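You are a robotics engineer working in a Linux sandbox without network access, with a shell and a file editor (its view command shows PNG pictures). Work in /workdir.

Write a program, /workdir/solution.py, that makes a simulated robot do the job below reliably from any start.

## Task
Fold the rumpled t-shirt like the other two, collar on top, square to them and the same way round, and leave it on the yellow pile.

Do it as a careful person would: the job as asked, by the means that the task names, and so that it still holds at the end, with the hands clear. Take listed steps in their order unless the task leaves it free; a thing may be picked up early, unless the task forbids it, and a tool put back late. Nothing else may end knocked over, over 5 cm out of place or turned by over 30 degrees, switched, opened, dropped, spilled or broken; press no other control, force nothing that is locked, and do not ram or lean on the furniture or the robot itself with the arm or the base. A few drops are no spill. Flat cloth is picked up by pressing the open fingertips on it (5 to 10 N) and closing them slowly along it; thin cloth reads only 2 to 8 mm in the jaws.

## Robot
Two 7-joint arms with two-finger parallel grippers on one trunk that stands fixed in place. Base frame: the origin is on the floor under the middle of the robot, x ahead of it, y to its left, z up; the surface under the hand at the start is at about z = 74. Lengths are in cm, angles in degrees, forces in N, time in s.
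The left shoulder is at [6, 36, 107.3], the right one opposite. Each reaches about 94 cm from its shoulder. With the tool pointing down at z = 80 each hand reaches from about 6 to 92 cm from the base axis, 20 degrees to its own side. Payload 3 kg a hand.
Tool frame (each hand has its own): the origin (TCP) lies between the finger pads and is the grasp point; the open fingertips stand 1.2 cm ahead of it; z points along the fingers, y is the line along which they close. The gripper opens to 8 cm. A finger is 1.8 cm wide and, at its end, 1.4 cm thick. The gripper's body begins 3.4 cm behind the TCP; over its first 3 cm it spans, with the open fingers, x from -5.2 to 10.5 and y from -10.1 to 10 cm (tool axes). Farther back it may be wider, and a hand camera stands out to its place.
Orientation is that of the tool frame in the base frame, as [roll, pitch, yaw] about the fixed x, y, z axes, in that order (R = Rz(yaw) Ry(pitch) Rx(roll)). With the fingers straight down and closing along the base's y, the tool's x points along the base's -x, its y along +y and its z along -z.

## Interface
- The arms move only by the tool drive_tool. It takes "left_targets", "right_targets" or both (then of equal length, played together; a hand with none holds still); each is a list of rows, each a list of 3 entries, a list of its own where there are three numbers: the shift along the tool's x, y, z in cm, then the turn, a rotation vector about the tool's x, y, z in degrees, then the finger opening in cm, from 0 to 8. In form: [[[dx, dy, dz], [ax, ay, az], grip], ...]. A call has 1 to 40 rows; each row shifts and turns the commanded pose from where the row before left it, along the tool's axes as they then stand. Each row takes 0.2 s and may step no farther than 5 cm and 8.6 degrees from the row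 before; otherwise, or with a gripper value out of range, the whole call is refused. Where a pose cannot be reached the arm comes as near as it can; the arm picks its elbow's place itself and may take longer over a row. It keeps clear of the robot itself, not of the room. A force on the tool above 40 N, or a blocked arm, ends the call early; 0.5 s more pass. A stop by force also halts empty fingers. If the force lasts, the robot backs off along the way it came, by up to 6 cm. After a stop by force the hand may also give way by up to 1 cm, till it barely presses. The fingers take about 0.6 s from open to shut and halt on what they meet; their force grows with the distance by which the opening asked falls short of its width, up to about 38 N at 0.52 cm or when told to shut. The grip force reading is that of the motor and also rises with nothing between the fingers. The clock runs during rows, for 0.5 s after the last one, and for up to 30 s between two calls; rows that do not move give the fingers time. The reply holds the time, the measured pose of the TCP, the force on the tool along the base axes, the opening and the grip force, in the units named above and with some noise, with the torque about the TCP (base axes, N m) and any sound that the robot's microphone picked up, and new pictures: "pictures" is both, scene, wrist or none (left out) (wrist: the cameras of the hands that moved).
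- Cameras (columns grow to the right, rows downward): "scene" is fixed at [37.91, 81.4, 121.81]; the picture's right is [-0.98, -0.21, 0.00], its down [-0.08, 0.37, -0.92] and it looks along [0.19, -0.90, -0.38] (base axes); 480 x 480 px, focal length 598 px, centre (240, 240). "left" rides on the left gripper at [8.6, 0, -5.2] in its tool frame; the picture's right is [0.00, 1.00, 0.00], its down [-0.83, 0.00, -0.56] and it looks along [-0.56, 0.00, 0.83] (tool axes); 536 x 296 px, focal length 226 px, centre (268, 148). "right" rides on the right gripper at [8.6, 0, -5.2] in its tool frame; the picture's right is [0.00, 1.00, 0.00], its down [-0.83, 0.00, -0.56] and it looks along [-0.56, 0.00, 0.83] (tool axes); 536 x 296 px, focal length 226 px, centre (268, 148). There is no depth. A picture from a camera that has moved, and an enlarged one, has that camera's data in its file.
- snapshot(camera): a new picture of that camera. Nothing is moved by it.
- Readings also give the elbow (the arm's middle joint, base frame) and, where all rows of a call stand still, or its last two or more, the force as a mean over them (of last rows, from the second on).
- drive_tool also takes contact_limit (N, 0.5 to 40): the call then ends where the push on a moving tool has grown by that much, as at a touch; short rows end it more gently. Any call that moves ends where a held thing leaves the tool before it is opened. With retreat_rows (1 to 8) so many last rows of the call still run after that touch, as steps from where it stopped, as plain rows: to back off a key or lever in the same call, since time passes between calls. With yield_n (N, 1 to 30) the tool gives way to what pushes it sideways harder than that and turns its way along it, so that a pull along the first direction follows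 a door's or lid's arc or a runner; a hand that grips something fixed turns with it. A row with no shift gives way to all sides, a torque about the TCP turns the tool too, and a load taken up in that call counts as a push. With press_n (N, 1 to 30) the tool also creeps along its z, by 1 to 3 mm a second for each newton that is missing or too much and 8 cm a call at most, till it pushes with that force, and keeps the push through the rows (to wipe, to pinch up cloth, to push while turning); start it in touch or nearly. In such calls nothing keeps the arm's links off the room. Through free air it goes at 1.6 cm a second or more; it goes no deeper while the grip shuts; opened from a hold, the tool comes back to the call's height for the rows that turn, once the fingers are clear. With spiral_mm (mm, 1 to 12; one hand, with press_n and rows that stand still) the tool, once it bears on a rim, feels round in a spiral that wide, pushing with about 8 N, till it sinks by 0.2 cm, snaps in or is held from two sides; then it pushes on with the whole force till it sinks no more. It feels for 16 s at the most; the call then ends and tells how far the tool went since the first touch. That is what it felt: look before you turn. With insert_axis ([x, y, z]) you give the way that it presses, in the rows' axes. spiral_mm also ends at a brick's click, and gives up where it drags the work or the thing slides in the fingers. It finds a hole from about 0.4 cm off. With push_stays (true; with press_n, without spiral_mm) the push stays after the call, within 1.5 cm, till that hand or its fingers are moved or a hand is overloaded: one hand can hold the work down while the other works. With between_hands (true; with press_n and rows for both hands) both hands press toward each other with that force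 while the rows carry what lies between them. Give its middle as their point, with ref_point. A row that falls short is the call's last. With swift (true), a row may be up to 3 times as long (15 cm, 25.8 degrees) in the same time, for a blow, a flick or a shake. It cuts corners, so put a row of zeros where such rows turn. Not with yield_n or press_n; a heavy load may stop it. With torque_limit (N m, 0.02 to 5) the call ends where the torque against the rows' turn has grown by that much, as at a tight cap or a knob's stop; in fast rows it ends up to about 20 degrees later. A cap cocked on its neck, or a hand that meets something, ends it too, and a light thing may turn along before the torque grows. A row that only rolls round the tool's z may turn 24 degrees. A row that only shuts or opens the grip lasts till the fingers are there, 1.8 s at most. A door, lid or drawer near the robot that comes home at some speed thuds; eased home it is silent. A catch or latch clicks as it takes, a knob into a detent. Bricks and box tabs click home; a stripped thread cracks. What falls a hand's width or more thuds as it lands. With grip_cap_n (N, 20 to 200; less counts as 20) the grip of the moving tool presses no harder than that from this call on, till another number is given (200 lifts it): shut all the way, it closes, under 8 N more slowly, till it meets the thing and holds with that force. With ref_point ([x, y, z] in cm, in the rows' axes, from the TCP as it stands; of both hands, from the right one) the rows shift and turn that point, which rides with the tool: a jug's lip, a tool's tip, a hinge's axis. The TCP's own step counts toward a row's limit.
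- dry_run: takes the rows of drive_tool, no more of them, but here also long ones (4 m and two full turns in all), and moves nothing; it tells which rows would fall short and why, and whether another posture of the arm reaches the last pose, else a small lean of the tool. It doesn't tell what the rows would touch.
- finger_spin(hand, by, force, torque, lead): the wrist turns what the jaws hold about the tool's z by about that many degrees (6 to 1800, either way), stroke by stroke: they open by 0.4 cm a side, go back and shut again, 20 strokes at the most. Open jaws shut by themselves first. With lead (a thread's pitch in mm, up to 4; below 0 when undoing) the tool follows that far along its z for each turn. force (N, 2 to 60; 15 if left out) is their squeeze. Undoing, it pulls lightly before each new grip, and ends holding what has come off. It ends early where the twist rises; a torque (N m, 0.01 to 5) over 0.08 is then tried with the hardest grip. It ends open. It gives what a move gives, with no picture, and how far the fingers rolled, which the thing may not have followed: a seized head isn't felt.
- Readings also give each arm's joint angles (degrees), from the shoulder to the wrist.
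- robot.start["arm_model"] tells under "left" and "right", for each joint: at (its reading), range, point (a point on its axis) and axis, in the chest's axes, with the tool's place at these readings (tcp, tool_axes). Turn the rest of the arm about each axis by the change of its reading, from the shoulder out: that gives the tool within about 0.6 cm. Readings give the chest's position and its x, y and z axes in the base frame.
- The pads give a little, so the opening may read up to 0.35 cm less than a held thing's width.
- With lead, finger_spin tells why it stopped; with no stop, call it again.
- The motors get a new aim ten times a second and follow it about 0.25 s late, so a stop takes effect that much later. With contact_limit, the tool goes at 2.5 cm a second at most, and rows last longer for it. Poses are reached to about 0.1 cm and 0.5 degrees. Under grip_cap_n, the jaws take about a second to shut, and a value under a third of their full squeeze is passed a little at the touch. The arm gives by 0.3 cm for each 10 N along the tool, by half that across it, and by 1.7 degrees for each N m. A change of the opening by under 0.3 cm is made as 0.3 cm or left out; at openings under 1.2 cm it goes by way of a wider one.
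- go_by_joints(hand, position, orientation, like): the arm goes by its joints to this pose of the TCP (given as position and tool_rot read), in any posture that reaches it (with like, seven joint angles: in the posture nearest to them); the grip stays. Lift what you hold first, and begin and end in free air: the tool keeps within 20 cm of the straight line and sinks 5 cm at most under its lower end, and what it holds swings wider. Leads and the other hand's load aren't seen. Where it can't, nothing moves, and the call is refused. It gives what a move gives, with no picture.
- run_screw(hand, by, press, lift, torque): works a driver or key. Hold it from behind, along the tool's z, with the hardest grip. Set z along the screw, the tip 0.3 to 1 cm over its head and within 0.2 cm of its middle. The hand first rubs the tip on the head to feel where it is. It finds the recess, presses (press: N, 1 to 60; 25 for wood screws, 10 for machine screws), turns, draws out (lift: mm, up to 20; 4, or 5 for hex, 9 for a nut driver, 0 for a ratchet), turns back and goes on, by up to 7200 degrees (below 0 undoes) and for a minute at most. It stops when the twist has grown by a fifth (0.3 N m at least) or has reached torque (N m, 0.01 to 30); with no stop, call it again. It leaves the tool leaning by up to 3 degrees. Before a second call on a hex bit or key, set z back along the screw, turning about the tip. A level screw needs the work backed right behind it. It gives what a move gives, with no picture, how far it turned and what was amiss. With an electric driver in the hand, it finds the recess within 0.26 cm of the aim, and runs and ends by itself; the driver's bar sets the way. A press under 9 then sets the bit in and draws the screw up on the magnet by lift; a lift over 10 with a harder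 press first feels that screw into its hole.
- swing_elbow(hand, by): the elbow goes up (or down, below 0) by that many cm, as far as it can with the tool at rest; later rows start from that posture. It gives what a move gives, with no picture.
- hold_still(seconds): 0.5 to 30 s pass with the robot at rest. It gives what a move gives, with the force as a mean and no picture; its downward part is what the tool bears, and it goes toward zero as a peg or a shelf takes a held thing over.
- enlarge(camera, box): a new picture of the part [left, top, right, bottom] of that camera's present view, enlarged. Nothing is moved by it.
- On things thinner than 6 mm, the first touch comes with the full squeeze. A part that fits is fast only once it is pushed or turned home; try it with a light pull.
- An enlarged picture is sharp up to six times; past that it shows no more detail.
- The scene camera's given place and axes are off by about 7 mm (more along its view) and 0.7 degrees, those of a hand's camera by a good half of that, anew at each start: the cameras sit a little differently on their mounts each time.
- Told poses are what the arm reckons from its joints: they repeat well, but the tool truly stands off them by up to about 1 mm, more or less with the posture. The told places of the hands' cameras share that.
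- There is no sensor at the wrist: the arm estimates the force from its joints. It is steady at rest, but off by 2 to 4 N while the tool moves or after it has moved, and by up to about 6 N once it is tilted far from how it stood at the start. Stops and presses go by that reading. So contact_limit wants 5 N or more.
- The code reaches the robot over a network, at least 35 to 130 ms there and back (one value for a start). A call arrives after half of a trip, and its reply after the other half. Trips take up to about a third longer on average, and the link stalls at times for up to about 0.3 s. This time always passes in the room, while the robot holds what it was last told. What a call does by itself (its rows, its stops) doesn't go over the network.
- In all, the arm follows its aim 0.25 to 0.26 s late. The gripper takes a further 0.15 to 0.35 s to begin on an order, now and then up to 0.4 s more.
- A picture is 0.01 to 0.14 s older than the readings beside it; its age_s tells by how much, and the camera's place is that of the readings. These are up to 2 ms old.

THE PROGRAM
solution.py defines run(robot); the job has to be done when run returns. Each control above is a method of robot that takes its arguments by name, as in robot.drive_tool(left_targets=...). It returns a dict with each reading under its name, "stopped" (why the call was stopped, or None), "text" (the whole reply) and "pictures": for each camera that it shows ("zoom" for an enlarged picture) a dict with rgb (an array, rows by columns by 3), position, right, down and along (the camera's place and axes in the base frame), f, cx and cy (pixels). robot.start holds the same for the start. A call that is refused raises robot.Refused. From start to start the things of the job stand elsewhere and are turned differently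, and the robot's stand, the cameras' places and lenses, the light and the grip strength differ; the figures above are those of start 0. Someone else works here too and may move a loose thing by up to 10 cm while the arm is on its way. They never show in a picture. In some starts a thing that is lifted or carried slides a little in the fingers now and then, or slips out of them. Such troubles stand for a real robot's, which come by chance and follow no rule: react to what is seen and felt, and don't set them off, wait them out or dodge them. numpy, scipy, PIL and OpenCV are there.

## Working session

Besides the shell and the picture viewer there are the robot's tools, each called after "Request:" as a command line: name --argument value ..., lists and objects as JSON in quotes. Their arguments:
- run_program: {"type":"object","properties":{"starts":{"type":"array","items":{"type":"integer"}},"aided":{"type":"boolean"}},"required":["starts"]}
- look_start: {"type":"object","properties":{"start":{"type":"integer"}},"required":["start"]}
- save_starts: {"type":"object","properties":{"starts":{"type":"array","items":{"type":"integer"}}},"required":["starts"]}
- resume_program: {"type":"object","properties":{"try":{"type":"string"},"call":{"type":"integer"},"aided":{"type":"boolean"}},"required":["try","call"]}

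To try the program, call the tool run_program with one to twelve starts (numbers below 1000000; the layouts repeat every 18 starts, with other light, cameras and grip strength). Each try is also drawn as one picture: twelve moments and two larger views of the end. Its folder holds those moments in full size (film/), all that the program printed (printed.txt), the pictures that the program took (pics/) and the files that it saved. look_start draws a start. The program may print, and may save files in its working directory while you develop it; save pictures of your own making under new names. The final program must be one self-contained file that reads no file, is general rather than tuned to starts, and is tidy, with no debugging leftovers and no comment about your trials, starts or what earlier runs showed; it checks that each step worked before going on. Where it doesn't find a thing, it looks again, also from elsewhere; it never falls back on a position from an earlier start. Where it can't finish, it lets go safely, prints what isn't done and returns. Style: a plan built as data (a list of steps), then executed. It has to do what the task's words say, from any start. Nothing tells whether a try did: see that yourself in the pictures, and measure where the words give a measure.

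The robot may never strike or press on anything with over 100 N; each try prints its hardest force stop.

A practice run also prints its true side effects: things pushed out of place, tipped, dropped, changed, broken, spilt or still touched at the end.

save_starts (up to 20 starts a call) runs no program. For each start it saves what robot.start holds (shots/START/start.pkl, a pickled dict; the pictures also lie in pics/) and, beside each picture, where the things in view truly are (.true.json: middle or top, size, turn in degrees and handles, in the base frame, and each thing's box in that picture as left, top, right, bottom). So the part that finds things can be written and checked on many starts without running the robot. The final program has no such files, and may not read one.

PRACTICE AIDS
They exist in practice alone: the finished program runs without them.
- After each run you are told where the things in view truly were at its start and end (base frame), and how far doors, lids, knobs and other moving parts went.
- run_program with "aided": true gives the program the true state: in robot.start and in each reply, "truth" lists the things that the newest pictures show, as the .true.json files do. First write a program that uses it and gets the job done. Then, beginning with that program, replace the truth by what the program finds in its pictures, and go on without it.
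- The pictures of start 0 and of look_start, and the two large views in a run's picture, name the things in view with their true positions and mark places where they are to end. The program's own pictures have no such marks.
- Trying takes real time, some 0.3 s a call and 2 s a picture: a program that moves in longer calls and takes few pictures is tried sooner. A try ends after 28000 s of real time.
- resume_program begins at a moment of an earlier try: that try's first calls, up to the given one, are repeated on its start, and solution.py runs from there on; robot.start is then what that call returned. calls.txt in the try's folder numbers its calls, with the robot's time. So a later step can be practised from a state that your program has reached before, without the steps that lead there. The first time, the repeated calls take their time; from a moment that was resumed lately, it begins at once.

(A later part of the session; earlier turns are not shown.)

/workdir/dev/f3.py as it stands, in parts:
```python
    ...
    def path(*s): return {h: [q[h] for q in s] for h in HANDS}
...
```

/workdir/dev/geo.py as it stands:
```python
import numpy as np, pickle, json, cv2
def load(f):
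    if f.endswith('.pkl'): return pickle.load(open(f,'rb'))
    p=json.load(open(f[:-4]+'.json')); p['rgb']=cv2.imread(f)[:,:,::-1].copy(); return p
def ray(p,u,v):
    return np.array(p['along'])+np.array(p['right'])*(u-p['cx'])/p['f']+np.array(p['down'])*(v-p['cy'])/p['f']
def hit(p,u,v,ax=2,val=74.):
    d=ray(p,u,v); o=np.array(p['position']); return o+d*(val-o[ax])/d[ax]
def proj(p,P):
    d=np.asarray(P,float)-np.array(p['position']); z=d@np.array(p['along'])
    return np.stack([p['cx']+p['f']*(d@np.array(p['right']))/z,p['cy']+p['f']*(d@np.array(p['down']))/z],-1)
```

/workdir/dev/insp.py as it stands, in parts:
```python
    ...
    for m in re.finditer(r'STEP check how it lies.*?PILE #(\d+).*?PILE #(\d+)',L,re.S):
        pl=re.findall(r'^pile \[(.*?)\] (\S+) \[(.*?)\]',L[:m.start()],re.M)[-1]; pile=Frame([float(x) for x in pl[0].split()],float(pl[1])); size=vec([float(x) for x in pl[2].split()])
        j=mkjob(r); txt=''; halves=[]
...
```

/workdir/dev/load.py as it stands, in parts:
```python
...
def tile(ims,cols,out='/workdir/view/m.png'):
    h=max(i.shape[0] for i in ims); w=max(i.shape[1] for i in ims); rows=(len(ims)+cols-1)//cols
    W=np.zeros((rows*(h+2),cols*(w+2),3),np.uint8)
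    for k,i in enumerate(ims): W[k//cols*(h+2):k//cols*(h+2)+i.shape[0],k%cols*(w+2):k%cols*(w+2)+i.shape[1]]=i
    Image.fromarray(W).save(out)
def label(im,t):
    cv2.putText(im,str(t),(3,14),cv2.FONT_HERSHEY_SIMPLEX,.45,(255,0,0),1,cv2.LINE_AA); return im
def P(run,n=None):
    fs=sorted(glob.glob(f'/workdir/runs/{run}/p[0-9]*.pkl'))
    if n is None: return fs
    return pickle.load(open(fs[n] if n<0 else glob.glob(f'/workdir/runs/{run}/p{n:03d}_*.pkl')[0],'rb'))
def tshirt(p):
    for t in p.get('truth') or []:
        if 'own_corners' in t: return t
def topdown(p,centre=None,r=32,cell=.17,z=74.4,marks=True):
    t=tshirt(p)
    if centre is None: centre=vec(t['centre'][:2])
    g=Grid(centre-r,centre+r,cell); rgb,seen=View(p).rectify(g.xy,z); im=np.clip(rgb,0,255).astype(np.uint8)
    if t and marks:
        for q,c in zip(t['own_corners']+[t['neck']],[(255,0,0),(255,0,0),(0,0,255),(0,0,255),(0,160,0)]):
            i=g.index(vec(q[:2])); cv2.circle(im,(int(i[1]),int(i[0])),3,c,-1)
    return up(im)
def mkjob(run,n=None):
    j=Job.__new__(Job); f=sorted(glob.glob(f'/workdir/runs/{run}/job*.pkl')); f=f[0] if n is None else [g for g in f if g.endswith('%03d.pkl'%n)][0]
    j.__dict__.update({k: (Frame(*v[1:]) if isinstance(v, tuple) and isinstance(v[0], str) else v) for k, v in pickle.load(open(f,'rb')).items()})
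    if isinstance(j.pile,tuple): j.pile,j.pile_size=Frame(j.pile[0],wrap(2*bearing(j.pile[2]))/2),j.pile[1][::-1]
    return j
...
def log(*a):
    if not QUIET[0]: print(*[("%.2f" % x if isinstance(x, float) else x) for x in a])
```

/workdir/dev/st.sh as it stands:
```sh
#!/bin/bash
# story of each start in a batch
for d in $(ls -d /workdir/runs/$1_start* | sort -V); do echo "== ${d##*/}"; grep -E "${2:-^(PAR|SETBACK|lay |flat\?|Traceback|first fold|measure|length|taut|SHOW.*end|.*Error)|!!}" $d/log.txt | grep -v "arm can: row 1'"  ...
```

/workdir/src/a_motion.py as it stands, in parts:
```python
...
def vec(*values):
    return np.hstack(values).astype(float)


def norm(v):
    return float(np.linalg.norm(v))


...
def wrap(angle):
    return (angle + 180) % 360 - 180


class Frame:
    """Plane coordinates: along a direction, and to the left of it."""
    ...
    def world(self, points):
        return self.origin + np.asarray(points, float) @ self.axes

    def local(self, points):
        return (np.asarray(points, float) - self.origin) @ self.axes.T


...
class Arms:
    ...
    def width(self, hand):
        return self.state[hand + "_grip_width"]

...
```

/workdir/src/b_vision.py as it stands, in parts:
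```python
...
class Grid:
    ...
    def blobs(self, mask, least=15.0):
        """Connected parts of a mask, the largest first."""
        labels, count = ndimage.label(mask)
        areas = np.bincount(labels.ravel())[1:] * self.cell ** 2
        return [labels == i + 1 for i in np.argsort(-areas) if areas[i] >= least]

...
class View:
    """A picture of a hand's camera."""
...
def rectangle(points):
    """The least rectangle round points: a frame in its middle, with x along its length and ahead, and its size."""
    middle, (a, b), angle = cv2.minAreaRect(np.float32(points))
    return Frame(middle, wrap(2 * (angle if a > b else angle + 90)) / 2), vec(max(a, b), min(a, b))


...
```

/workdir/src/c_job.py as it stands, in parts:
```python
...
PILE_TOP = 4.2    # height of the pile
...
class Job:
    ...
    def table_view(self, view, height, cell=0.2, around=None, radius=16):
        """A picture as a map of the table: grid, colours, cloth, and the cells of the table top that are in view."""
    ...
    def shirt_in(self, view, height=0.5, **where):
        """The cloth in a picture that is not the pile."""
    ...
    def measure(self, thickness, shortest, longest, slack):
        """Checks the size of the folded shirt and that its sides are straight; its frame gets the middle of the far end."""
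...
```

```bash
cd /workdir && W=170 dev/st.sh 037 '^(SETBACK|lay \[|Traceback|first fold|measure|SHOW.*(end|returned)|.*Error|ready)|!!' | awk '!(seen[$0]++ && /OOR/)' | cut -c1-170 | head -230
```

```text
== 037_start117
lay [1. 0.]  turn -19.4 to [45.   5.2] 0
lay [-1.  0.]  turn -7.0 to [39.7  5.2] 0
ready? [-1.6  1.1] -3.8 tips [ 4.1 -5.8] neck [([39.1, -0.3])] short [-1.5, -0.3]
first fold [0.4 0.6 0.6 0.5 0.5 0.4 0.4 0.4 0.5 0.5 0.4] other side -15.3
measure -3.2 [42.3 19.1] width 18.6 sides [-0.2 -2. ] [0.9 0.3]
measure -2.2 [20.2 18.9] width 18.6 sides [-0.1 -0.4] [0.1 0.1]
SHOW #171 end faults [-2.2 -1.1 -2.9 -0.3 -0.2 -0.3 -1.7 -0.3] [ 1.9 -1.5] [4.4 0.2] 7.0
SETBACK #171 Undone('the shirt does not lie square on the pile')
== 037_start118
lay [1. 0.]  turn -26.5 to [39.  -0.1] 0
lay [-1.  0.]  turn 0.4 to [31.7 -0.1] 0
ready? [ 0.4 -1.4] -1.7 tips [ 3.9 -5.3] neck [([42.7, -0.3])] short [-4.6, -6.1]
first fold [-0.   0.3  0.2  0.3  0.4  0.4  0.3  0.4  0.3  0.2  0.2] other side -14.8
measure -1.0 [44.9 19. ] width 18.5 sides [-0.2 -0.4] [0.6 0.3]
   !! #117 ["left OOR: row 4 (row 4: the arm can't take that pose from this posture; short by 1.2 cm and 5.0 degrees)", "right hand out of reach, approached as far as the
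measure -2.0 [22.8 19.1] width 18.7 sides [-0.1 -0.2] [0.2 0.2]
SHOW #149 end faults [-0.4 -0.6 -1.6 -1.7 -2.2 -1.1 -2.8 -1.6] [4.9 1.7] [4.4 0.2] 6.0
SHOW #155 returned [-0.3  1.2] [1.  1.6] 1.4
== 037_start120
lay [-1.  0.]  turn -2.0 to [36.9  7.2] 0
lay [-1.  0.]  turn -0.8 to [36.9  7.2] 0
lay [1. 0.]  turn -0.4 to [40.2  7.2] 0
lay [-1.  0.]  turn 5.5 to [36.9  7.2] 0
ready? [ 0.2 -0.9] -1.9 tips [ 3.3 -7.1] neck [([42.3, -0.4])] short [-2.6, -0.2]
first fold [0.8 0.8 0.8 0.7 0.6 0.5 0.6 0.5 0.2 0.3 0.2] other side -15.5
measure -2.3 [45.4 19.5] width 18.6 sides [-0.1 -0.7] [0.3 0.7]
measure -2.1 [24.  19.4] width 19.0 sides [-0.2 -0.4] [0.1 0.3]
SHOW #200 end faults [-0.8 -0.7 -1.9 -1.3 -1.5 -0.8 -2.6 -1.2] [5.9 0.6] [4.6 0.2] 6.5
== 037_start122
lay [1. 0.]  turn -19.3 to [39.  15.4] 0
lay [-1.  0.]  turn -5.9 to [26.3 15.4] 0
ready? [0.9 0.2] 2.4 tips [ 0.1 -5.9] neck [([43.1, -3.5])] short [-14.9, -1.8]
lay [-1.  0.]  turn 1.7 to [26.3 15.4] 0
ready? [-1.3  0.3] 0.1 tips [-4.1 -4.1] neck [([41.4, -1.1])] short [-16.8, -3.8]
lay [0. 1.]  turn -83.0 to [22.6 39.7] 0
lay [1. 0.]  turn 88.4 to [39.  15.4] 0
lay [-1.  0.]  turn -2.0 to [26.3 15.4] 0
lay [-1.  0.]  turn -1.6 to [26.3 15.4] 0
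SETBACK #134 Undone('the shirt does not lie flat')
== 037_start123
lay [1. 0.]  turn -27.1 to [50.6  4.1] 0
lay [-1.  0.]  turn -9.2 to [41.3  4.1] 0
lay [0. 1.]  turn 92.8 to [38.2 -7.2] 0
   !! #80 ['left OOR: row 9 (row 9: the arm would meet the other arm; short by 2.1 cm and 1.0 degrees)']
lay [-1.  0.]  turn 93.8 to [41.3  4.1] 0
ready? [ 0.5 -1. ] -6.1 tips [ 3.9 -6. ] neck [([41.2,  1. ])] short [-0.3, -0.2]
first fold [-2.  -1.3 -1.  -0.7 -0.5 -0.4 -0.4 -0.5 -0.5 -0.5 -0.6] other side -15.3
measure -4.0 [39.2 19.1] width 18.4 sides [-0.4 -0.4] [1.4 0.2]
measure -1.8 [17.7 20. ] width 19.2 sides [-0.5 -0.1] [0.8 0.3]
SHOW #194 end faults [ 0.2  0.4 -2.5 -1.2 -1.2 -0.7 -2.8 -1.4] [ 5.3 -0.9] [4.6 0. ] 7.0
SETBACK #194 Undone('the shirt does not lie square on the pile')
== 037_start125
lay [ 0. -1.]  turn -15.7 to [37.8 -7.2] 0
lay [-1.  0.]  turn -84.8 to [40.9  4.1] 0
   !! #47 ['right OOR: row 8 (row 8: the arm would meet the other arm; short by 1.2 cm and 0.0 degrees)']
   !! #48 ['left OOR: row 1 (row 1: the arm would meet the other arm; short by 0.9 cm and 1.0 degrees)']
   !! #49 ['right OOR: row 1 (row 1: the arm would meet the other arm; short by 2.4 cm and 0.0 degrees)']
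   !! #50 ['left OOR: row 1 (row 1: the arm would meet the other arm; short by 3.2 cm and 4.0 degrees)']
   !! #51 ['right OOR: row 1 (row 1: the arm would meet the other arm; short by 4.0 cm and 0.0 degrees)']
SETBACK #51 OutOfReach('a move did not arrive: out of reach')
lay [-1.  0.]  turn -84.3 to [40.9  4.1] 0
   !! #58 ['right OOR: row 8 (row 8: the arm would meet the other arm; short by 1.2 cm and 0.0 degrees)']
   !! #59 ['left OOR: row 1 (row 1: the arm would meet the other arm; short by 1.7 cm and 2.0 degrees)']
   !! #60 ['right OOR: row 1 (row 1: the arm would meet the other arm; short by 4.2 cm and 0.0 degrees)']
   !! #61 ['left OOR: row 1 (row 1: the arm would meet the other arm; short by 4.3 cm and 5.0 degrees)']
   !! #62 ['right OOR: row 1 (row 1: the arm would meet the other arm; short by 4.6 cm and 0.0 degrees)']
SETBACK #62 OutOfReach('a move did not arrive: out of reach')
lay [-1.  0.]  turn -84.3 to [40.9  4.1] 0
   !! #69 ['right OOR: row 8 (row 8: the arm would meet the other arm; short by 1.2 cm and 0.0 degrees)']
   !! #70 ['left OOR: row 1 (row 1: the arm would meet the other arm; short by 1.8 cm and 2.0 degrees)']
   !! #71 ['right OOR: row 1 (row 1: the arm would meet the other arm; short by 3.0 cm and 0.0 degrees)']
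   !! #72 ['left OOR: row 1 (row 1: the arm would meet the other arm; short by 3.0 cm and 4.0 degrees)']
   !! #73 ['right OOR: row 1 (row 1: the arm would meet the other arm; short by 4.5 cm and 0.0 degrees)']
SETBACK #73 OutOfReach('a move did not arrive: out of reach')
lay [-1.  0.]  turn -84.4 to [40.9  4.1] 0
   !! #80 ['right OOR: row 8 (row 8: the arm would meet the other arm; short by 1.2 cm and 0.0 degrees)']
   !! #81 ['left OOR: row 1 (row 1: the arm would meet the other arm; short by 1.9 cm and 2.0 degrees)']
   !! #82 ['right OOR: row 1 (row 1: the arm would meet the other arm; short by 2.6 cm and 0.0 degrees)']
   !! #83 ['left OOR: row 1 (row 1: the arm would meet the other arm; short by 2.4 cm and 3.0 degrees)']
   !! #84 ['right OOR: row 1 (row 1: the arm would meet the other arm; short by 4.3 cm and 0.0 degrees)']
SETBACK #84 OutOfReach('a move did not arrive: out of reach')
lay [-1.  0.]  turn -84.3 to [40.9  4.1] 0
   !! #91 ['right OOR: row 8 (row 8: the arm would meet the other arm; short by 1.2 cm and 0.0 degrees)']
   !! #92 ['left OOR: row 1 (row 1: the arm would meet the other arm; short by 1.6 cm and 2.0 degrees)']
   !! #93 ['right OOR: row 1 (row 1: the arm would meet the other arm; short by 3.9 cm and 0.0 degrees)']
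   !! #94 ['left OOR: row 1 (row 1: the arm would meet the other arm; short by 3.9 cm and 4.0 degrees)']
   !! #95 ['right OOR: row 1 (row 1: the arm would meet the other arm; short by 4.3 cm and 0.0 degrees)']
SETBACK #95 OutOfReach('a move did not arrive: out of reach')
lay [-1.  0.]  turn -84.3 to [40.9  4.1] 0
   !! #102 ['right OOR: row 8 (row 8: the arm would meet the other arm; short by 1.2 cm and 0.0 degrees)']
   !! #103 ['left OOR: row 1 (row 1: the arm would meet the other arm; short by 1.8 cm and 2.0 degrees)']
   !! #104 ['right OOR: row 1 (row 1: the arm would meet the other arm; short by 3.6 cm and 0.0 degrees)']
   !! #105 ['left OOR: row 1 (row 1: the arm would meet the other arm; short by 3.6 cm and 4.0 degrees)']
   !! #106 ['right OOR: row 1 (row 1: the arm would meet the other arm; short by 4.3 cm and 0.0 degrees)']
SETBACK #106 OutOfReach('a move did not arrive: out of reach')
lay [-1.  0.]  turn -84.3 to [40.9  4.1] 0
   !! #113 ['right OOR: row 8 (row 8: the arm would meet the other arm; short by 1.2 cm and 0.0 degrees)']
   !! #114 ['left OOR: row 1 (row 1: the arm would meet the other arm; short by 1.7 cm and 2.0 degrees)']
   !! #115 ['right OOR: row 1 (row 1: the arm would meet the other arm; short by 4.0 cm and 0.0 degrees)']
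   !! #116 ['left OOR: row 1 (row 1: the arm would meet the other arm; short by 4.0 cm and 5.0 degrees)']
   !! #117 ['right OOR: row 1 (row 1: the arm would meet the other arm; short by 4.4 cm and 0.0 degrees)']
SETBACK #117 OutOfReach('a move did not arrive: out of reach')
lay [-1.  0.]  turn -84.3 to [40.9  4.1] 0
   !! #124 ['right OOR: row 8 (row 8: the arm would meet the other arm; short by 1.2 cm and 0.0 degrees)']
   !! #125 ['left OOR: row 1 (row 1: the arm would meet the other arm; short by 1.8 cm and 2.0 degrees)']
   !! #126 ['right OOR: row 1 (row 1: the arm would meet the other arm; short by 3.2 cm and 0.0 degrees)']
   !! #127 ['left OOR: row 1 (row 1: the arm would meet the other arm; short by 3.2 cm and 4.0 degrees)']
   !! #128 ['right OOR: row 1 (row 1: the arm would meet the other arm; short by 4.4 cm and 0.0 degrees)']
SETBACK #128 OutOfReach('a move did not arrive: out of reach')
lay [-1.  0.]  turn -84.3 to [40.9  4.1] 0
   !! #135 ['right OOR: row 8 (row 8: the arm would meet the other arm; short by 1.2 cm and 0.0 degrees)']
   !! #136 ['left OOR: row 1 (row 1: the arm would meet the other arm; short by 1.7 cm and 2.0 degrees)']
   !! #137 ['right OOR: row 1 (row 1: the arm would meet the other arm; short by 3.9 cm and 0.0 degrees)']
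   !! #138 ['left OOR: row 1 (row 1: the arm would meet the other arm; short by 3.9 cm and 5.0 degrees)']
   !! #139 ['right OOR: row 1 (row 1: the arm would meet the other arm; short by 4.4 cm and 0.0 degrees)']
SETBACK #139 OutOfReach('a move did not arrive: out of reach')
== 037_start128
lay [1. 0.]  turn -29.1 to [40.6  0.3] 0
lay [-1.  0.]  turn 0.7 to [37.3  0.3] 0
ready? [ 0.4 -1.6] -3.1 tips [ 3.9 -5.4] neck [([42.7, -0.2])] short [-0.1, -1.0]
first fold [0.6 0.7 0.7 0.6 0.6 0.7 0.7 0.6 0.5 0.4 0.4] other side -14.9
measure -2.3 [45.2 19.1] width 18.7 sides [-0.2 -0.5] [1.  0.2]
measure -3.2 [22.7 19.3] width 18.9 sides [-0.2 -0.2] [0.2 0.2]
SHOW #139 end faults [-1.  -1.2 -1.8 -1.1 -2.  -0.9 -3.  -1. ] [5.2 1.7] [4.3 0. ] 5.7
== 037_start129
lay [1. 0.]  turn -31.9 to [ 40.6 -15.1] 0
lay [0. 1.]  turn -77.1 to [ 28.2 -37.2] 0
lay [-1.  0.]  turn 91.2 to [ 33.3 -15.1] 0
ready? [-0.7 -0.6] 1.2 tips [ 6.7 -3.3] neck [([41., -0.])] short [-0.3, -9.4]
first fold [-0.6 -0.4 -0.1  0.2  0.4  0.3  0.2  0.2 -0.1 -0.2 -0.2] other side -15.6
measure 2.2 [41.2 19. ] width 18.5 sides [-0.3 -0.2] [1.1 0.1]
measure 0.0 [19.4 19.2] width 18.4 sides [-0.4 -0.2] [0.2 0.4]
SHOW #160 end faults [-1.5 -0.8 -2.2 -2.6 -1.6 -0.7 -2.5 -0.8] [4.7 0.5] [4.4 0. ] 6.5
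   !! #167 ['right OOR: row 4 (row 4: joint 5, 6 at its end (1 is at the shoulder); short by 1.4 cm and 16.0 degrees)']
   !! #168 ['right OOR: row 1 (row 1: joint 5, 6 at its end (1 is at the shoulder); short by 0.6 cm and 7.0 degrees)']
   !! #170 ['right OOR: row 1 (row 1: joint 5, 6 at its end (1 is at the shoulder); short by 0.6 cm and 7.0 degrees)']
SHOW #176 returned [-0.9 -0. ] [0.6 0.7] -0.1
== 037_start141
lay [1. 0.]  turn -29.4 to [50.6  3.1] 0
lay [-1.  0.]  turn 1.2 to [41.3  3.1] 0
ready? [ 0.6 -0.7] 1.6 tips [  3.7 -10.6] neck [([40.9, -0.8])] short [-0.0, -0.4]
first fold [-0.2 -0.1  0.2  0.5  0.7  0.8  0.9  0.8  0.7  0.6  0.6] other side -15.6
measure 3.8 [39.8 19.4] width 18.8 sides [-0.4 -1. ] [0.6 0.2]
measure 1.7 [18.5 20.9] width 20.5 sides [-0.1 -0.3] [0.5 0.2]
SETBACK #120 Undone('the sides are not folded straight')
lay [-1.  0.]  turn -4.7 to [41.3  3.8] 0
ready? [ 0.2 -0.1] 1.7 tips [  5.3 -12.4] neck [([40.2, -0. ])] short [-0.1, -0.3]
first fold [-0.1  0.2  0.3  0.4  0.5  0.6  0.5  0.6  0.5  0.7  0.8] other side -16.2
measure 3.8 [40.5 19. ] width 18.6 sides [-0.1 -0.2] [0.5 0.2]
measure 0.0 [18.6 20. ] width 19.0 sides [-0.2 -0.2] [0.4 0.8]
SETBACK #274 Setback('the edge of the shirt is not where it was')
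measure 0.0 [18.8 20. ] width 19.0 sides [-0.2 -0.2] [0.2 0.8]
== 037_start143
lay [1. 0.]  turn -28.2 to [50.2  3.9] 0
lay [-1.  0.]  turn 1.6 to [40.9  3.9] 0
ready? [-0.7  0.5] 1.0 tips [  5.3 -12.8] neck [([38.9, -1.2])] short [-0.1, -0.2]
first fold [0.  0.2 0.1 0.2 0.4 0.3 0.3 0.4 0.4 0.3 0.5] other side -15.3
measure 2.2 [38.  18.6] width 18.2 sides [-0.1 -0.1] [0.4 0.2]
SETBACK #113 Setback('the right hand does not hold the shirt')
measure 2.2 [38.2 18.9] width 18.6 sides [-0.1 -0.2] [1.3 0.1]
measure 0.0 [16.4 19.2] width 18.8 sides [ 0.  -0.4] [0.2 0.2]
SHOW #164 end faults [-1.1 -1.  -2.  -0.1 -1.4 -0.5 -2.9 -0.1] [3.5 1.1] [4.6 0.2] 6.5
SETBACK #164 Undone('the shirt does not lie square on the pile')
== 037_start147
lay [1. 0.]  turn -25.3 to [ 40.2 -15.8] 0
lay [ 0. -1.]  turn 80.5 to [27.8  4.7] 0
   !! #69 ['left OOR: row 8 (row 8: the arm would meet the other arm; short by 2.5 cm and 0.0 degrees)']
   !! #70 ['left OOR: row 1 (row 1: the arm would meet the other arm; short by 1.5 cm and 0.0 degrees)']
   !! #72 ['left OOR: row 3 (row 3: the arm would meet the other arm; short by 1.3 cm and 0.0 degrees)']
SETBACK #72 OutOfReach('a move did not arrive: out of reach')
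   !! #73 ['left OOR: row 1 (row 1: the arm would meet the other arm; short by 0.5 cm and 0.0 degrees)']
   !! #76 ['left OOR: row 1 (row 1: the arm would meet the other arm; short by 2.8 cm and 0.0 degrees)']
lay [-1.  0.]  turn -1.3 to [53.2  2.7] -90
lay [1. 0.]  turn -83.4 to [ 40.2 -15.8] 0
lay [-1.  0.]  turn 1.6 to [ 32.9 -15.8] 0
ready? [ 0.6 -0.7] 1.2 tips [ 6.7 -3.9] neck [([42.1, -0.3])] short [-0.1, -8.7]
first fold [0.8 0.9 1.  1.2 1.3 1.2 1.2 1.1 1.  0.8 0.9] other side -15.6
measure 1.5 [42.1 19.8] width 19.3 sides [-0.2 -0.5] [0.6 0.3]
measure 2.4 [21.8 19.8] width 19.4 sides [-0.1 -0.7] [0.2 0.3]
SHOW #210 end faults [-1.  -0.5 -2.6 -1.2 -2.  -1.2 -2.8 -1. ] [6.5 1.4] [4.6 0.2] 7.7
SHOW #218 returned [0.3 0.5] [1.  1.6] -0.8
== 037_start165
lay [1. 0.]  turn -33.4 to [ 40.6 -16. ] 0
lay [0. 1.]  turn -77.3 to [ 28.2 -37.6] 0
lay [-1.  0.]  turn 88.7 to [ 32.3 -16. ] 0
ready? [ 0.6 -1.8] 0.7 tips [ 7.4 -2.5] neck [([41.8, -0.5])] short [-0.2, -9.5]
   !! #99 ['row 3 (left hand): the force on the tool passed its limit at 40 N (the readings are from after the stop)']
SETBACK #99 Setback('a move did not arrive: row 3 (left hand): the force on the tool passed its limit at 40 N (the readings are from after the stop)')
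lay [-1.  0.]  turn -0.4 to [ 32.3 -16. ] 0
ready? [-0.  -3.9] -2.4 tips [ 6.6 -3.9] neck [([41.4, -0.3])] short [0.0, -10.8]
first fold [0.6 0.6 0.8 0.9 0.8 0.7 0.9 0.8 0.7 0.6 0.6] other side -16.2
measure -2.4 [40.5 19.8] width 19.2 sides [-0.2 -0.3] [0.3 0.3]
measure -0.8 [19.8 19.8] width 19.1 sides [-0.4 -0.1] [0.4 0.2]
SHOW #209 end faults [-0.6 -0.4 -2.2 -1.3 -1.1 -0.6 -2.6 -0.9] [5.8 1.5] [4.6 0. ] 8.0
SHOW #217 returned [0.8 0.2] [1.6 2.2] 3.3
```

```bash
cd /workdir && python3 dev/insp.py 037 2>&1 | cut -c1-200
```

```text
037_start117  | side max 0.0 med -0.2 end max 2.0 med 1.9 | side max 2.1 med 1.0 end max 2.0 med 1.7 neck [7.9 0.1]
037_start118  | side max 1.8 med 1.1 end max 0.6 med 0.4 | side max 0.0 med -0.1 end max 0.7 med 0.4 neck [11.1  1.4]
037_start120  | side max 1.4 med 0.9 end max 1.1 med 0.8 | side max 0.8 med 0.2 end max 1.2 med 0.9 neck [12.   0.1]
037_start123  | side max 2.4 med 0.7 end max 1.1 med 1.0 | side max 1.0 med 0.4 end max 1.0 med 0.8 neck [10.2 -2. ]
037_start128  | side max 1.2 med 1.1 end max 1.2 med 1.0 | side max 0.2 med -0.3 end max 1.4 med 0.6 neck [10.4 -0.3]
037_start129  | side max 0.7 med 0.2 end max -0.2 med -2.3 | side max 0.6 med 0.0 end max 1.5 med 1.0 neck [10.2 -0.3]
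037_start143  | side max 1.1 med 0.8 end max 2.2 med 1.8 | side max 0.8 med -0.0 end max 2.3 med 1.6 neck [8.8 1.5]
037_start147  | side max 1.1 med 0.3 end max 1.2 med -0.9 | side max 0.2 med 0.0 end max 1.3 med 0.8 neck [12.1  0.9]
037_start165  | side max 1.6 med 0.7 end max 1.3 med -1.0 | side max 1.1 med 0.5 end max 1.4 med 0.9 neck [11.8  1.2]
```

View /workdir/view/m.png

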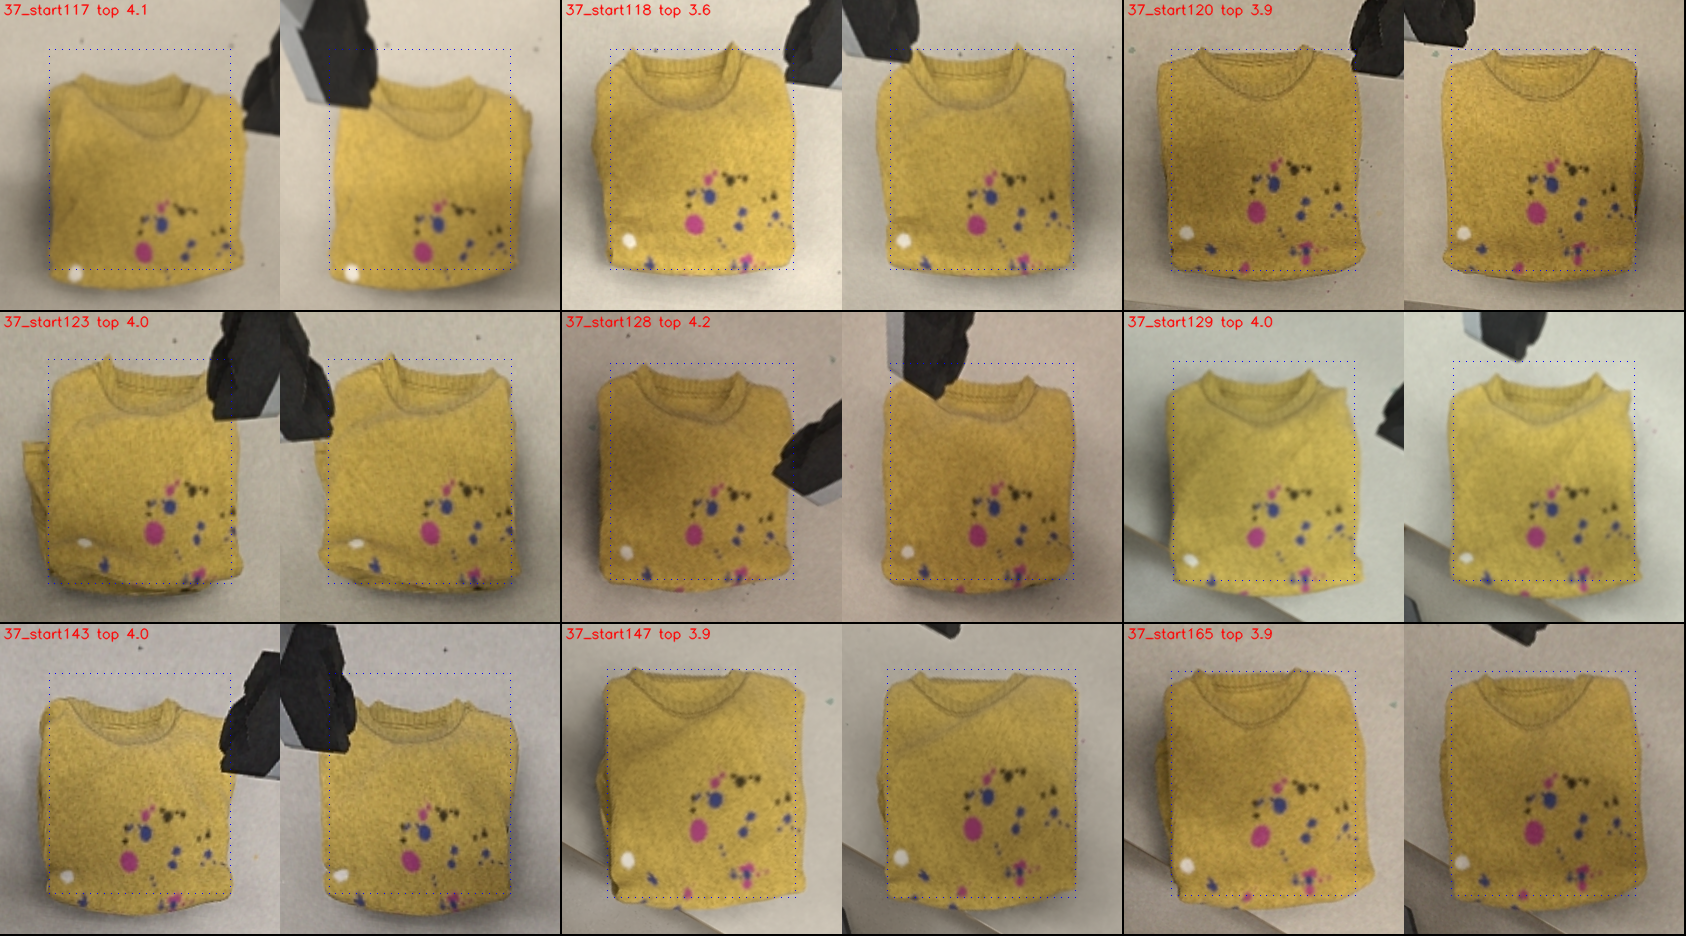

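```bash
cd /workdir && cat > dev/shows.py <<'E'
# shows.py RUN cols starts... : the overviews from lay_flat on
exec(open('/workdir/dev/load.py').read()); ims=[]; cols=int(sys.argv[2])
for s in sys.argv[3:]:
    s,_,lo=s.partition(':'); r=f'{sys.argv[1]}_start{s}'; row=[]
    for l in open(f'/workdir/runs/{r}/log.txt'):
        m=re.match(r'SHOW #(\d+) ([\d.]+)$',l.strip())
        if m and int(m[1])>=int(lo or 0): row.append(label(topdown(P(r,int(m[1])),cell=.22,r=29),'%s #%s'%(s,m[1])))
    row=row[:cols]; ims+=row+[row[0]*0]*(cols-len(row))
tile(ims,cols)
E
python3 dev/shows.py 037 7 122 117:80 143 141 141:170 123:60
```

```text
(no output)
```

View /workdir/view/m.png

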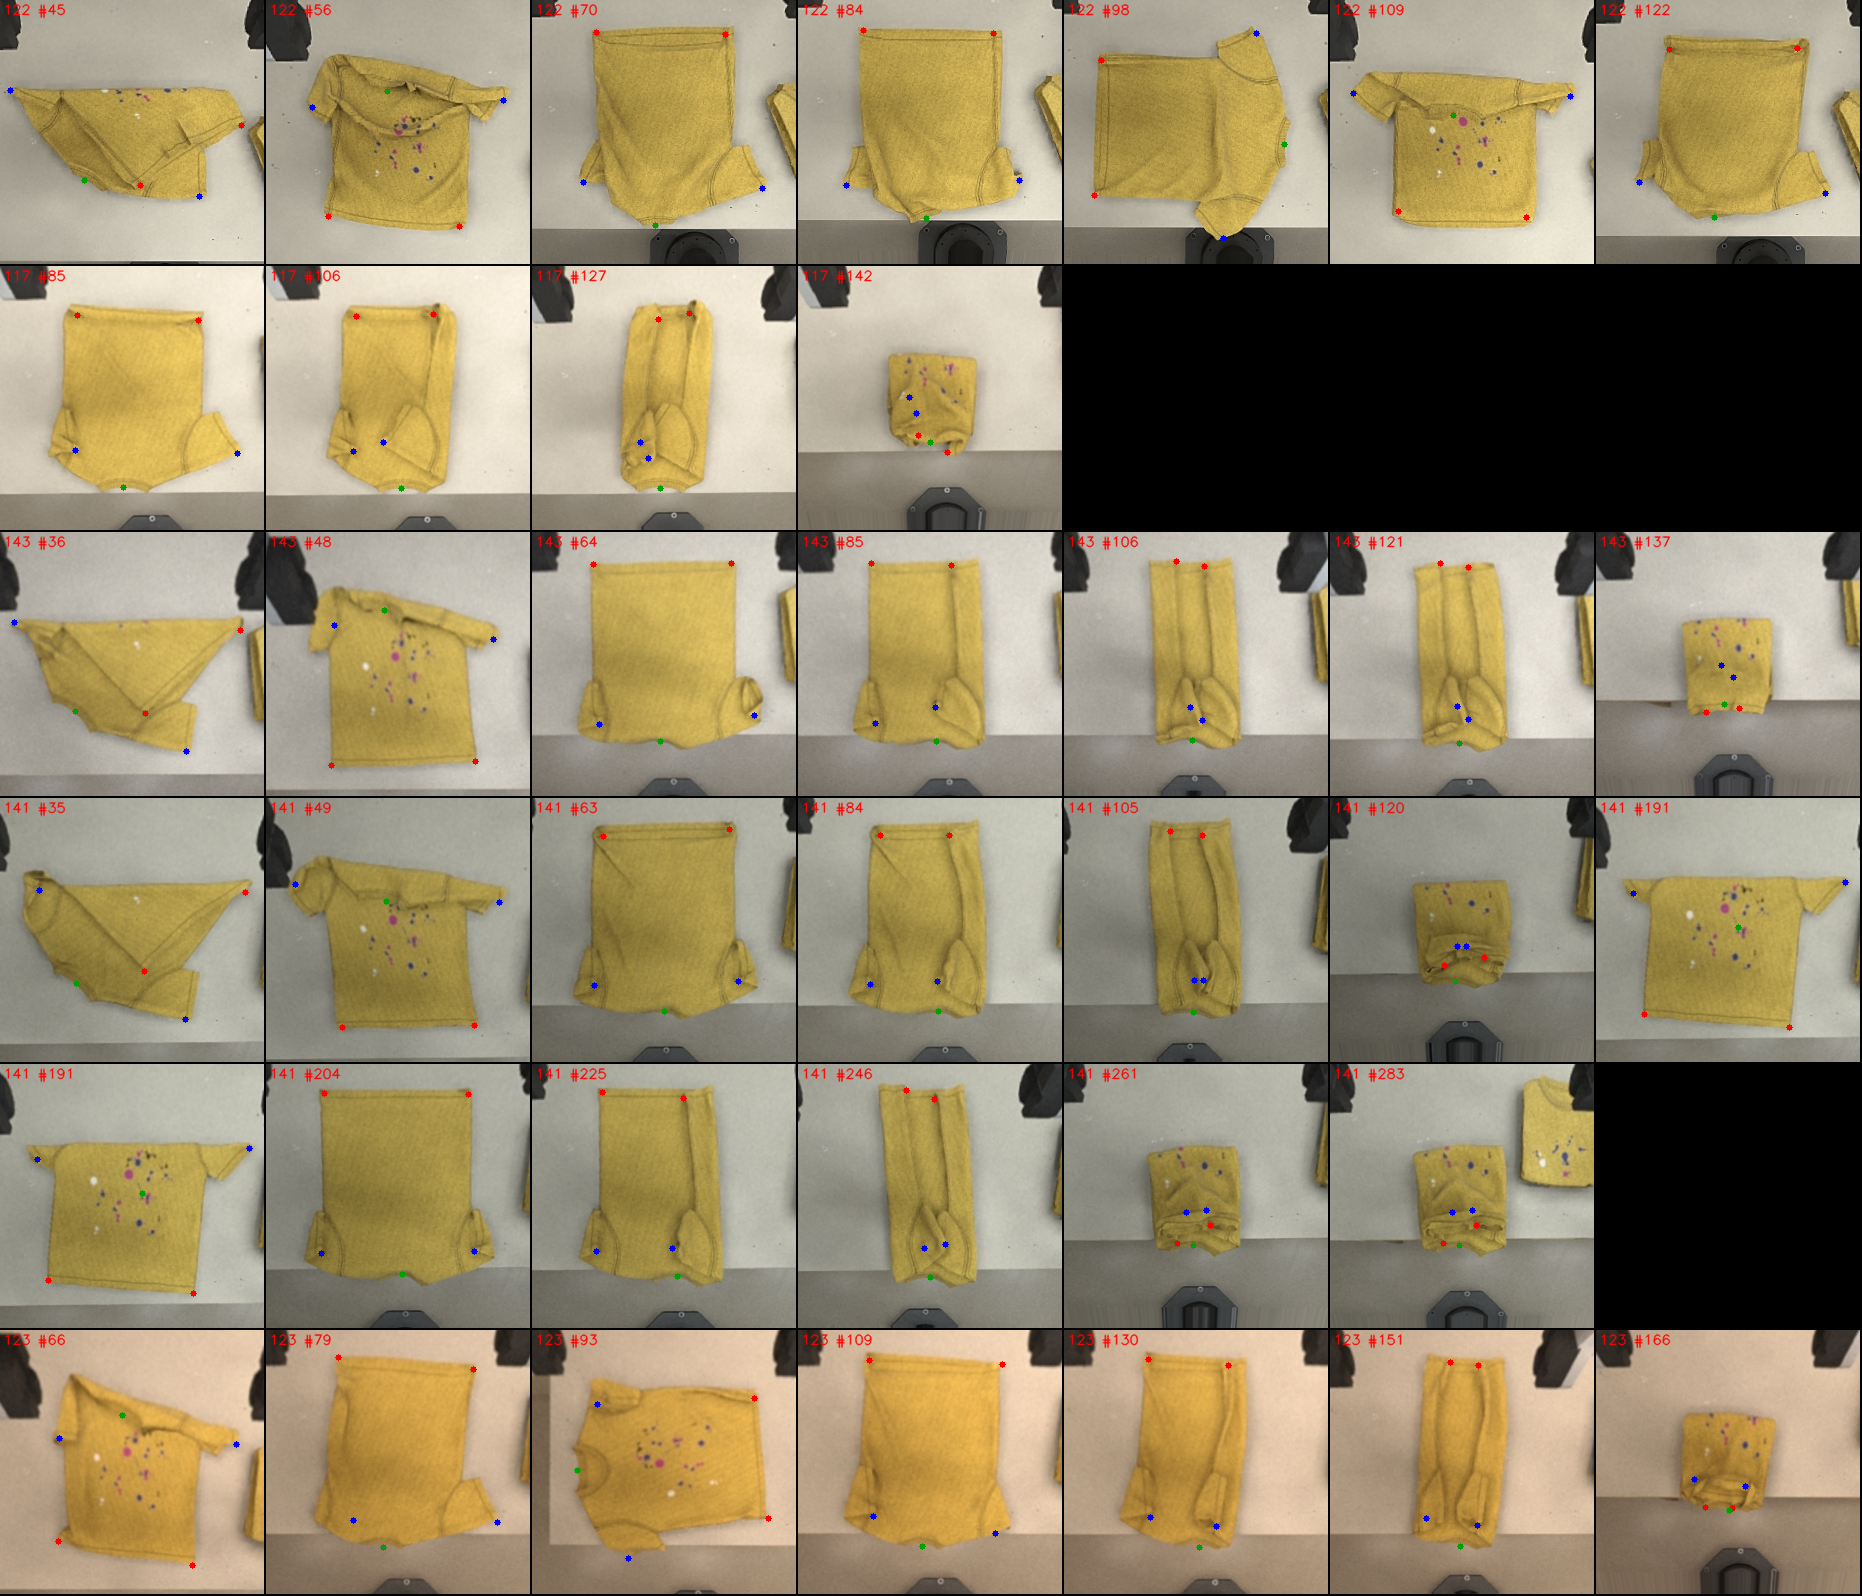

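```bash
cd /workdir && cat > dev/t11.py <<'E'
exec(open('/workdir/dev/load.py').read()); QUIET[0]=1
F=lambda s: vec([float(x) for x in re.split(r'[ ,]+',s.strip())])
for d in sorted(glob.glob('/workdir/runs/03[567]_*')):
    r=os.path.basename(d)
    try: L=open(d+'/log.txt').read()
    except: continue
    for m in re.finditer(r'STEP check the width(?:(?!STEP check the width).)*?STEP check the size.*?measure.*?\n(?:(?:(?!STEP check the width|STEP spread).)*?STEP check how it lies.*?PILE #(\d+).*?PILE #(\d+))?',L,re.S):
        T=m[0]; n1,n2=[int(x) for x in re.findall(r'SHOW #(\d+) [\d.]+\n',T)[:2]]
        out=''
        for n,th in ((n1,.6),(n2,1.5)):
            j=mkjob(r,n); p=P(r,n); s=j.shirt_in(View(p),th); t=tshirt(p)
            f,size=rectangle(s.points)
            if abs(f.axes[0][0])<.7: f,size=Frame(f.origin,wrap(2*(f.angle+90))/2),size[::-1]
            q=f.local(s.points); c=q[np.abs(q[:,1])<8,0]; end=np.percentile(c,99.7); start=np.percentile(c,.3); mid=np.percentile(q[np.abs(q[:,1])<3,0],99.5)
            nk=f.local(t['neck'][:2])[0]-max(0,74.2-t['neck'][2])*.7; 
            if n==n1: hem=np.mean([f.local(c[:2])[0] for c in t['own_corners'][:2]]); out+='over %4.1f len %.1f mid %4.1f neck-start %4.1f end-neck %.1f end-hem %.1f'%(j.near-f.world((start,0))[0],end-start,mid-end,nk-start,end-nk,end-hem); line=f.world((end-(42.3-j.pile_size[0]),0))[0]
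            else: out+=' | pk len %.1f end-neck %.1f fold-line %4.1f'%(end-start,end-nk,f.world((end,0))[0]-line)
        if m[1]:
            pl=re.findall(r'^pile \[(.*?)\] (\S+) \[(.*?)\]',L[:m.end()],re.M)[-1]; pile=Frame(F(pl[0]),float(pl[1])); size=F(pl[2]); ends=[]
            for side,n in zip((1,-1),m.groups()):
                p=P(r,int(n)); grid,_,cloth,_=j.table_view(View(p),PILE_TOP+2,.15,pile.origin,28)
                pts=min([grid.xy[b] for b in grid.blobs(cloth,150)],key=lambda q:norm(q.mean(0)-pile.origin)); ends.append(-pile.local(pts)[:,0].min()-size[0]/2)
            t=tshirt(p); hw=re.findall(r'hold #.* l \[.*?\] Fz\S+ w(\S+) .* r \[.*?\] Fz\S+ w(\S+)',T[T.rindex('STEP lay the shirt'):])
            out+=' | near %.1f neck %.1f  w %s'%(max(ends),pile.local(t['neck'][:2])[0],hw[-1])
        print(r[1:].replace('_start','/'),out)
E
python3 dev/t11.py
```

```text
35/54 over -3.9 len 43.1 mid -0.7 neck-start  0.0 end-neck 43.1 end-hem 1.1 | pk len 22.5 end-neck 22.2 fold-line  0.3 | near 1.9 neck 11.3  w ('0.74', '0.74')
35/55 over -2.1 len 45.2 mid -1.8 neck-start  1.1 end-neck 44.1 end-hem 1.9 | pk len 23.4 end-neck 22.2 fold-line -0.5 | near 1.4 neck 12.2  w ('0.66', '0.66')
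35/56 over -2.1 len 43.1 mid -0.9 neck-start -0.2 end-neck 43.3 end-hem 1.1 | pk len 22.1 end-neck 21.9 fold-line -0.3 | near 1.4 neck 12.2  w ('0.71', '0.75')
35/60 over -0.6 len 39.9 mid -0.8 neck-start -2.5 end-neck 42.4 end-hem 0.9 | pk len 18.8 end-neck 20.5 fold-line -0.6 | near 1.2 neck 9.7  w ('0.71', '0.75')
35/61 over -0.9 len 43.3 mid -0.4 neck-start  0.2 end-neck 43.1 end-hem 1.0 | pk len 22.7 end-neck 22.3 fold-line  0.3 | near 1.4 neck 11.0  w ('0.67', '0.63')
35/64 over -2.8 len 43.1 mid -0.3 neck-start  0.1 end-neck 43.0 end-hem 2.2 | pk len 22.7 end-neck 22.2 fold-line  0.6
35/69 over -0.6 len 38.7 mid -1.1 neck-start -4.7 end-neck 43.5 end-hem 0.8 | pk len 18.4 end-neck 22.4 fold-line -0.5 | near 1.8 neck 9.4  w ('0.65', '0.68')
35/71 over -0.5 len 38.0 mid -0.6 neck-start -4.5 end-neck 42.6 end-hem 0.6 | pk len 18.0 end-neck 22.4 fold-line  0.1
36/105 over -0.6 len 38.0 mid -0.5 neck-start -5.3 end-neck 43.3 end-hem 1.4 | pk len 17.8 end-neck 22.7 fold-line  0.0 | near 2.3 neck 10.1  w ('0.68', '0.65')
36/111 over -0.4 len 42.2 mid -0.7 neck-start -2.5 end-neck 44.7 end-hem 2.5 | pk len 22.4 end-neck 23.9 fold-line  0.3 | near 1.2 neck 11.4  w ('0.72', '0.69')
36/74 over -1.9 len 42.2 mid -0.1 neck-start  0.1 end-neck 42.1 end-hem 1.0 | pk len 21.4 end-neck 20.9 fold-line -0.7 | near 1.2 neck 10.6  w ('0.73', '0.62')
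36/81 over -0.4 len 40.5 mid -0.6 neck-start -2.0 end-neck 42.5 end-hem 0.2 | pk len 20.2 end-neck 21.6 fold-line -0.4 | near 0.9 neck 11.3  w ('0.5', '0.77')
36/82 over -2.1 len 42.6 mid -0.3 neck-start -0.2 end-neck 42.8 end-hem 2.2 | pk len 21.1 end-neck 21.0 fold-line -0.2 | near 1.3 neck 11.1  w ('0.71', '0.73')
36/85 over -0.6 len 40.8 mid -0.4 neck-start -1.0 end-neck 41.8 end-hem -0.3 | pk len 20.6 end-neck 20.9 fold-line -0.5 | near 1.4 neck 10.3  w ('0.74', '0.69')
36/87 over -0.6 len 37.2 mid -0.8 neck-start -3.8 end-neck 41.0 end-hem 1.8 | pk len 16.8 end-neck 20.1 fold-line -0.4 | near 2.2 neck 8.1  w ('0.68', '0.74')
36/88 over -1.6 len 42.6 mid -0.1 neck-start -0.2 end-neck 42.8 end-hem 0.8 | pk len 22.0 end-neck 22.0 fold-line -0.0 | near 1.5 neck 11.7  w ('0.78', '0.71')
37/117 over -1.3 len 40.7 mid -0.8 neck-start  0.2 end-neck 40.5 end-hem 2.6 | pk len 19.8 end-neck 18.6 fold-line -0.8 | near 2.1 neck 7.9  w ('0.81', '0.73')
37/118 over -1.7 len 43.3 mid -0.2 neck-start  0.2 end-neck 43.2 end-hem 1.7 | pk len 22.3 end-neck 22.0 fold-line  0.0 | near 0.7 neck 11.1  w ('0.7', '0.74')
37/120 over -1.4 len 44.1 mid -0.8 neck-start  0.8 end-neck 43.3 end-hem 1.1 | pk len 23.1 end-neck 22.1 fold-line -0.1 | near 1.2 neck 12.0  w ('0.7', '0.7')
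37/123 over -0.4 len 38.1 mid -0.2 neck-start -4.9 end-neck 43.0 end-hem 1.0 | pk len 17.3 end-neck 21.9 fold-line -0.7 | near 1.2 neck 10.2  w ('0.56', '0.73')
37/128 over -1.8 len 43.4 mid -0.5 neck-start  0.1 end-neck 43.3 end-hem 1.3 | pk len 22.0 end-neck 21.7 fold-line -0.1 | near 1.4 neck 10.4  w ('0.7', '0.67')
37/129 over -0.6 len 40.2 mid -1.2 neck-start -3.1 end-neck 43.3 end-hem 1.3 | pk len 19.2 end-neck 21.2 fold-line -0.6 | near 1.5 neck 10.2  w ('0.55', '0.7')
37/141 over -0.5 len 38.6 mid -0.2 neck-start -5.0 end-neck 43.6 end-hem 2.1 | pk len 18.3 end-neck 23.0 fold-line -0.3
37/141 over -0.5 len 39.3 mid -1.2 neck-start -4.7 end-neck 44.0 end-hem 1.8 | pk len 18.6 end-neck 22.7 fold-line -0.4
37/143 over -0.6 len 37.4 mid -0.4 neck-start -3.5 end-neck 41.0 end-hem -0.1 | pk len 16.4 end-neck 19.8 fold-line -0.7 | near 2.3 neck 8.8  w ('0.74', '0.74')
37/147 over -0.6 len 41.1 mid -1.2 neck-start -3.3 end-neck 44.4 end-hem 2.1 | pk len 21.3 end-neck 23.4 fold-line -0.4 | near 1.3 neck 12.1  w ('0.75', '0.74')
37/165 over -0.6 len 39.4 mid -0.9 neck-start -4.3 end-neck 43.8 end-hem 1.2 | pk len 19.5 end-neck 23.0 fold-line  0.1 | near 1.4 neck 11.8  w ('0.67', '0.64')
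```

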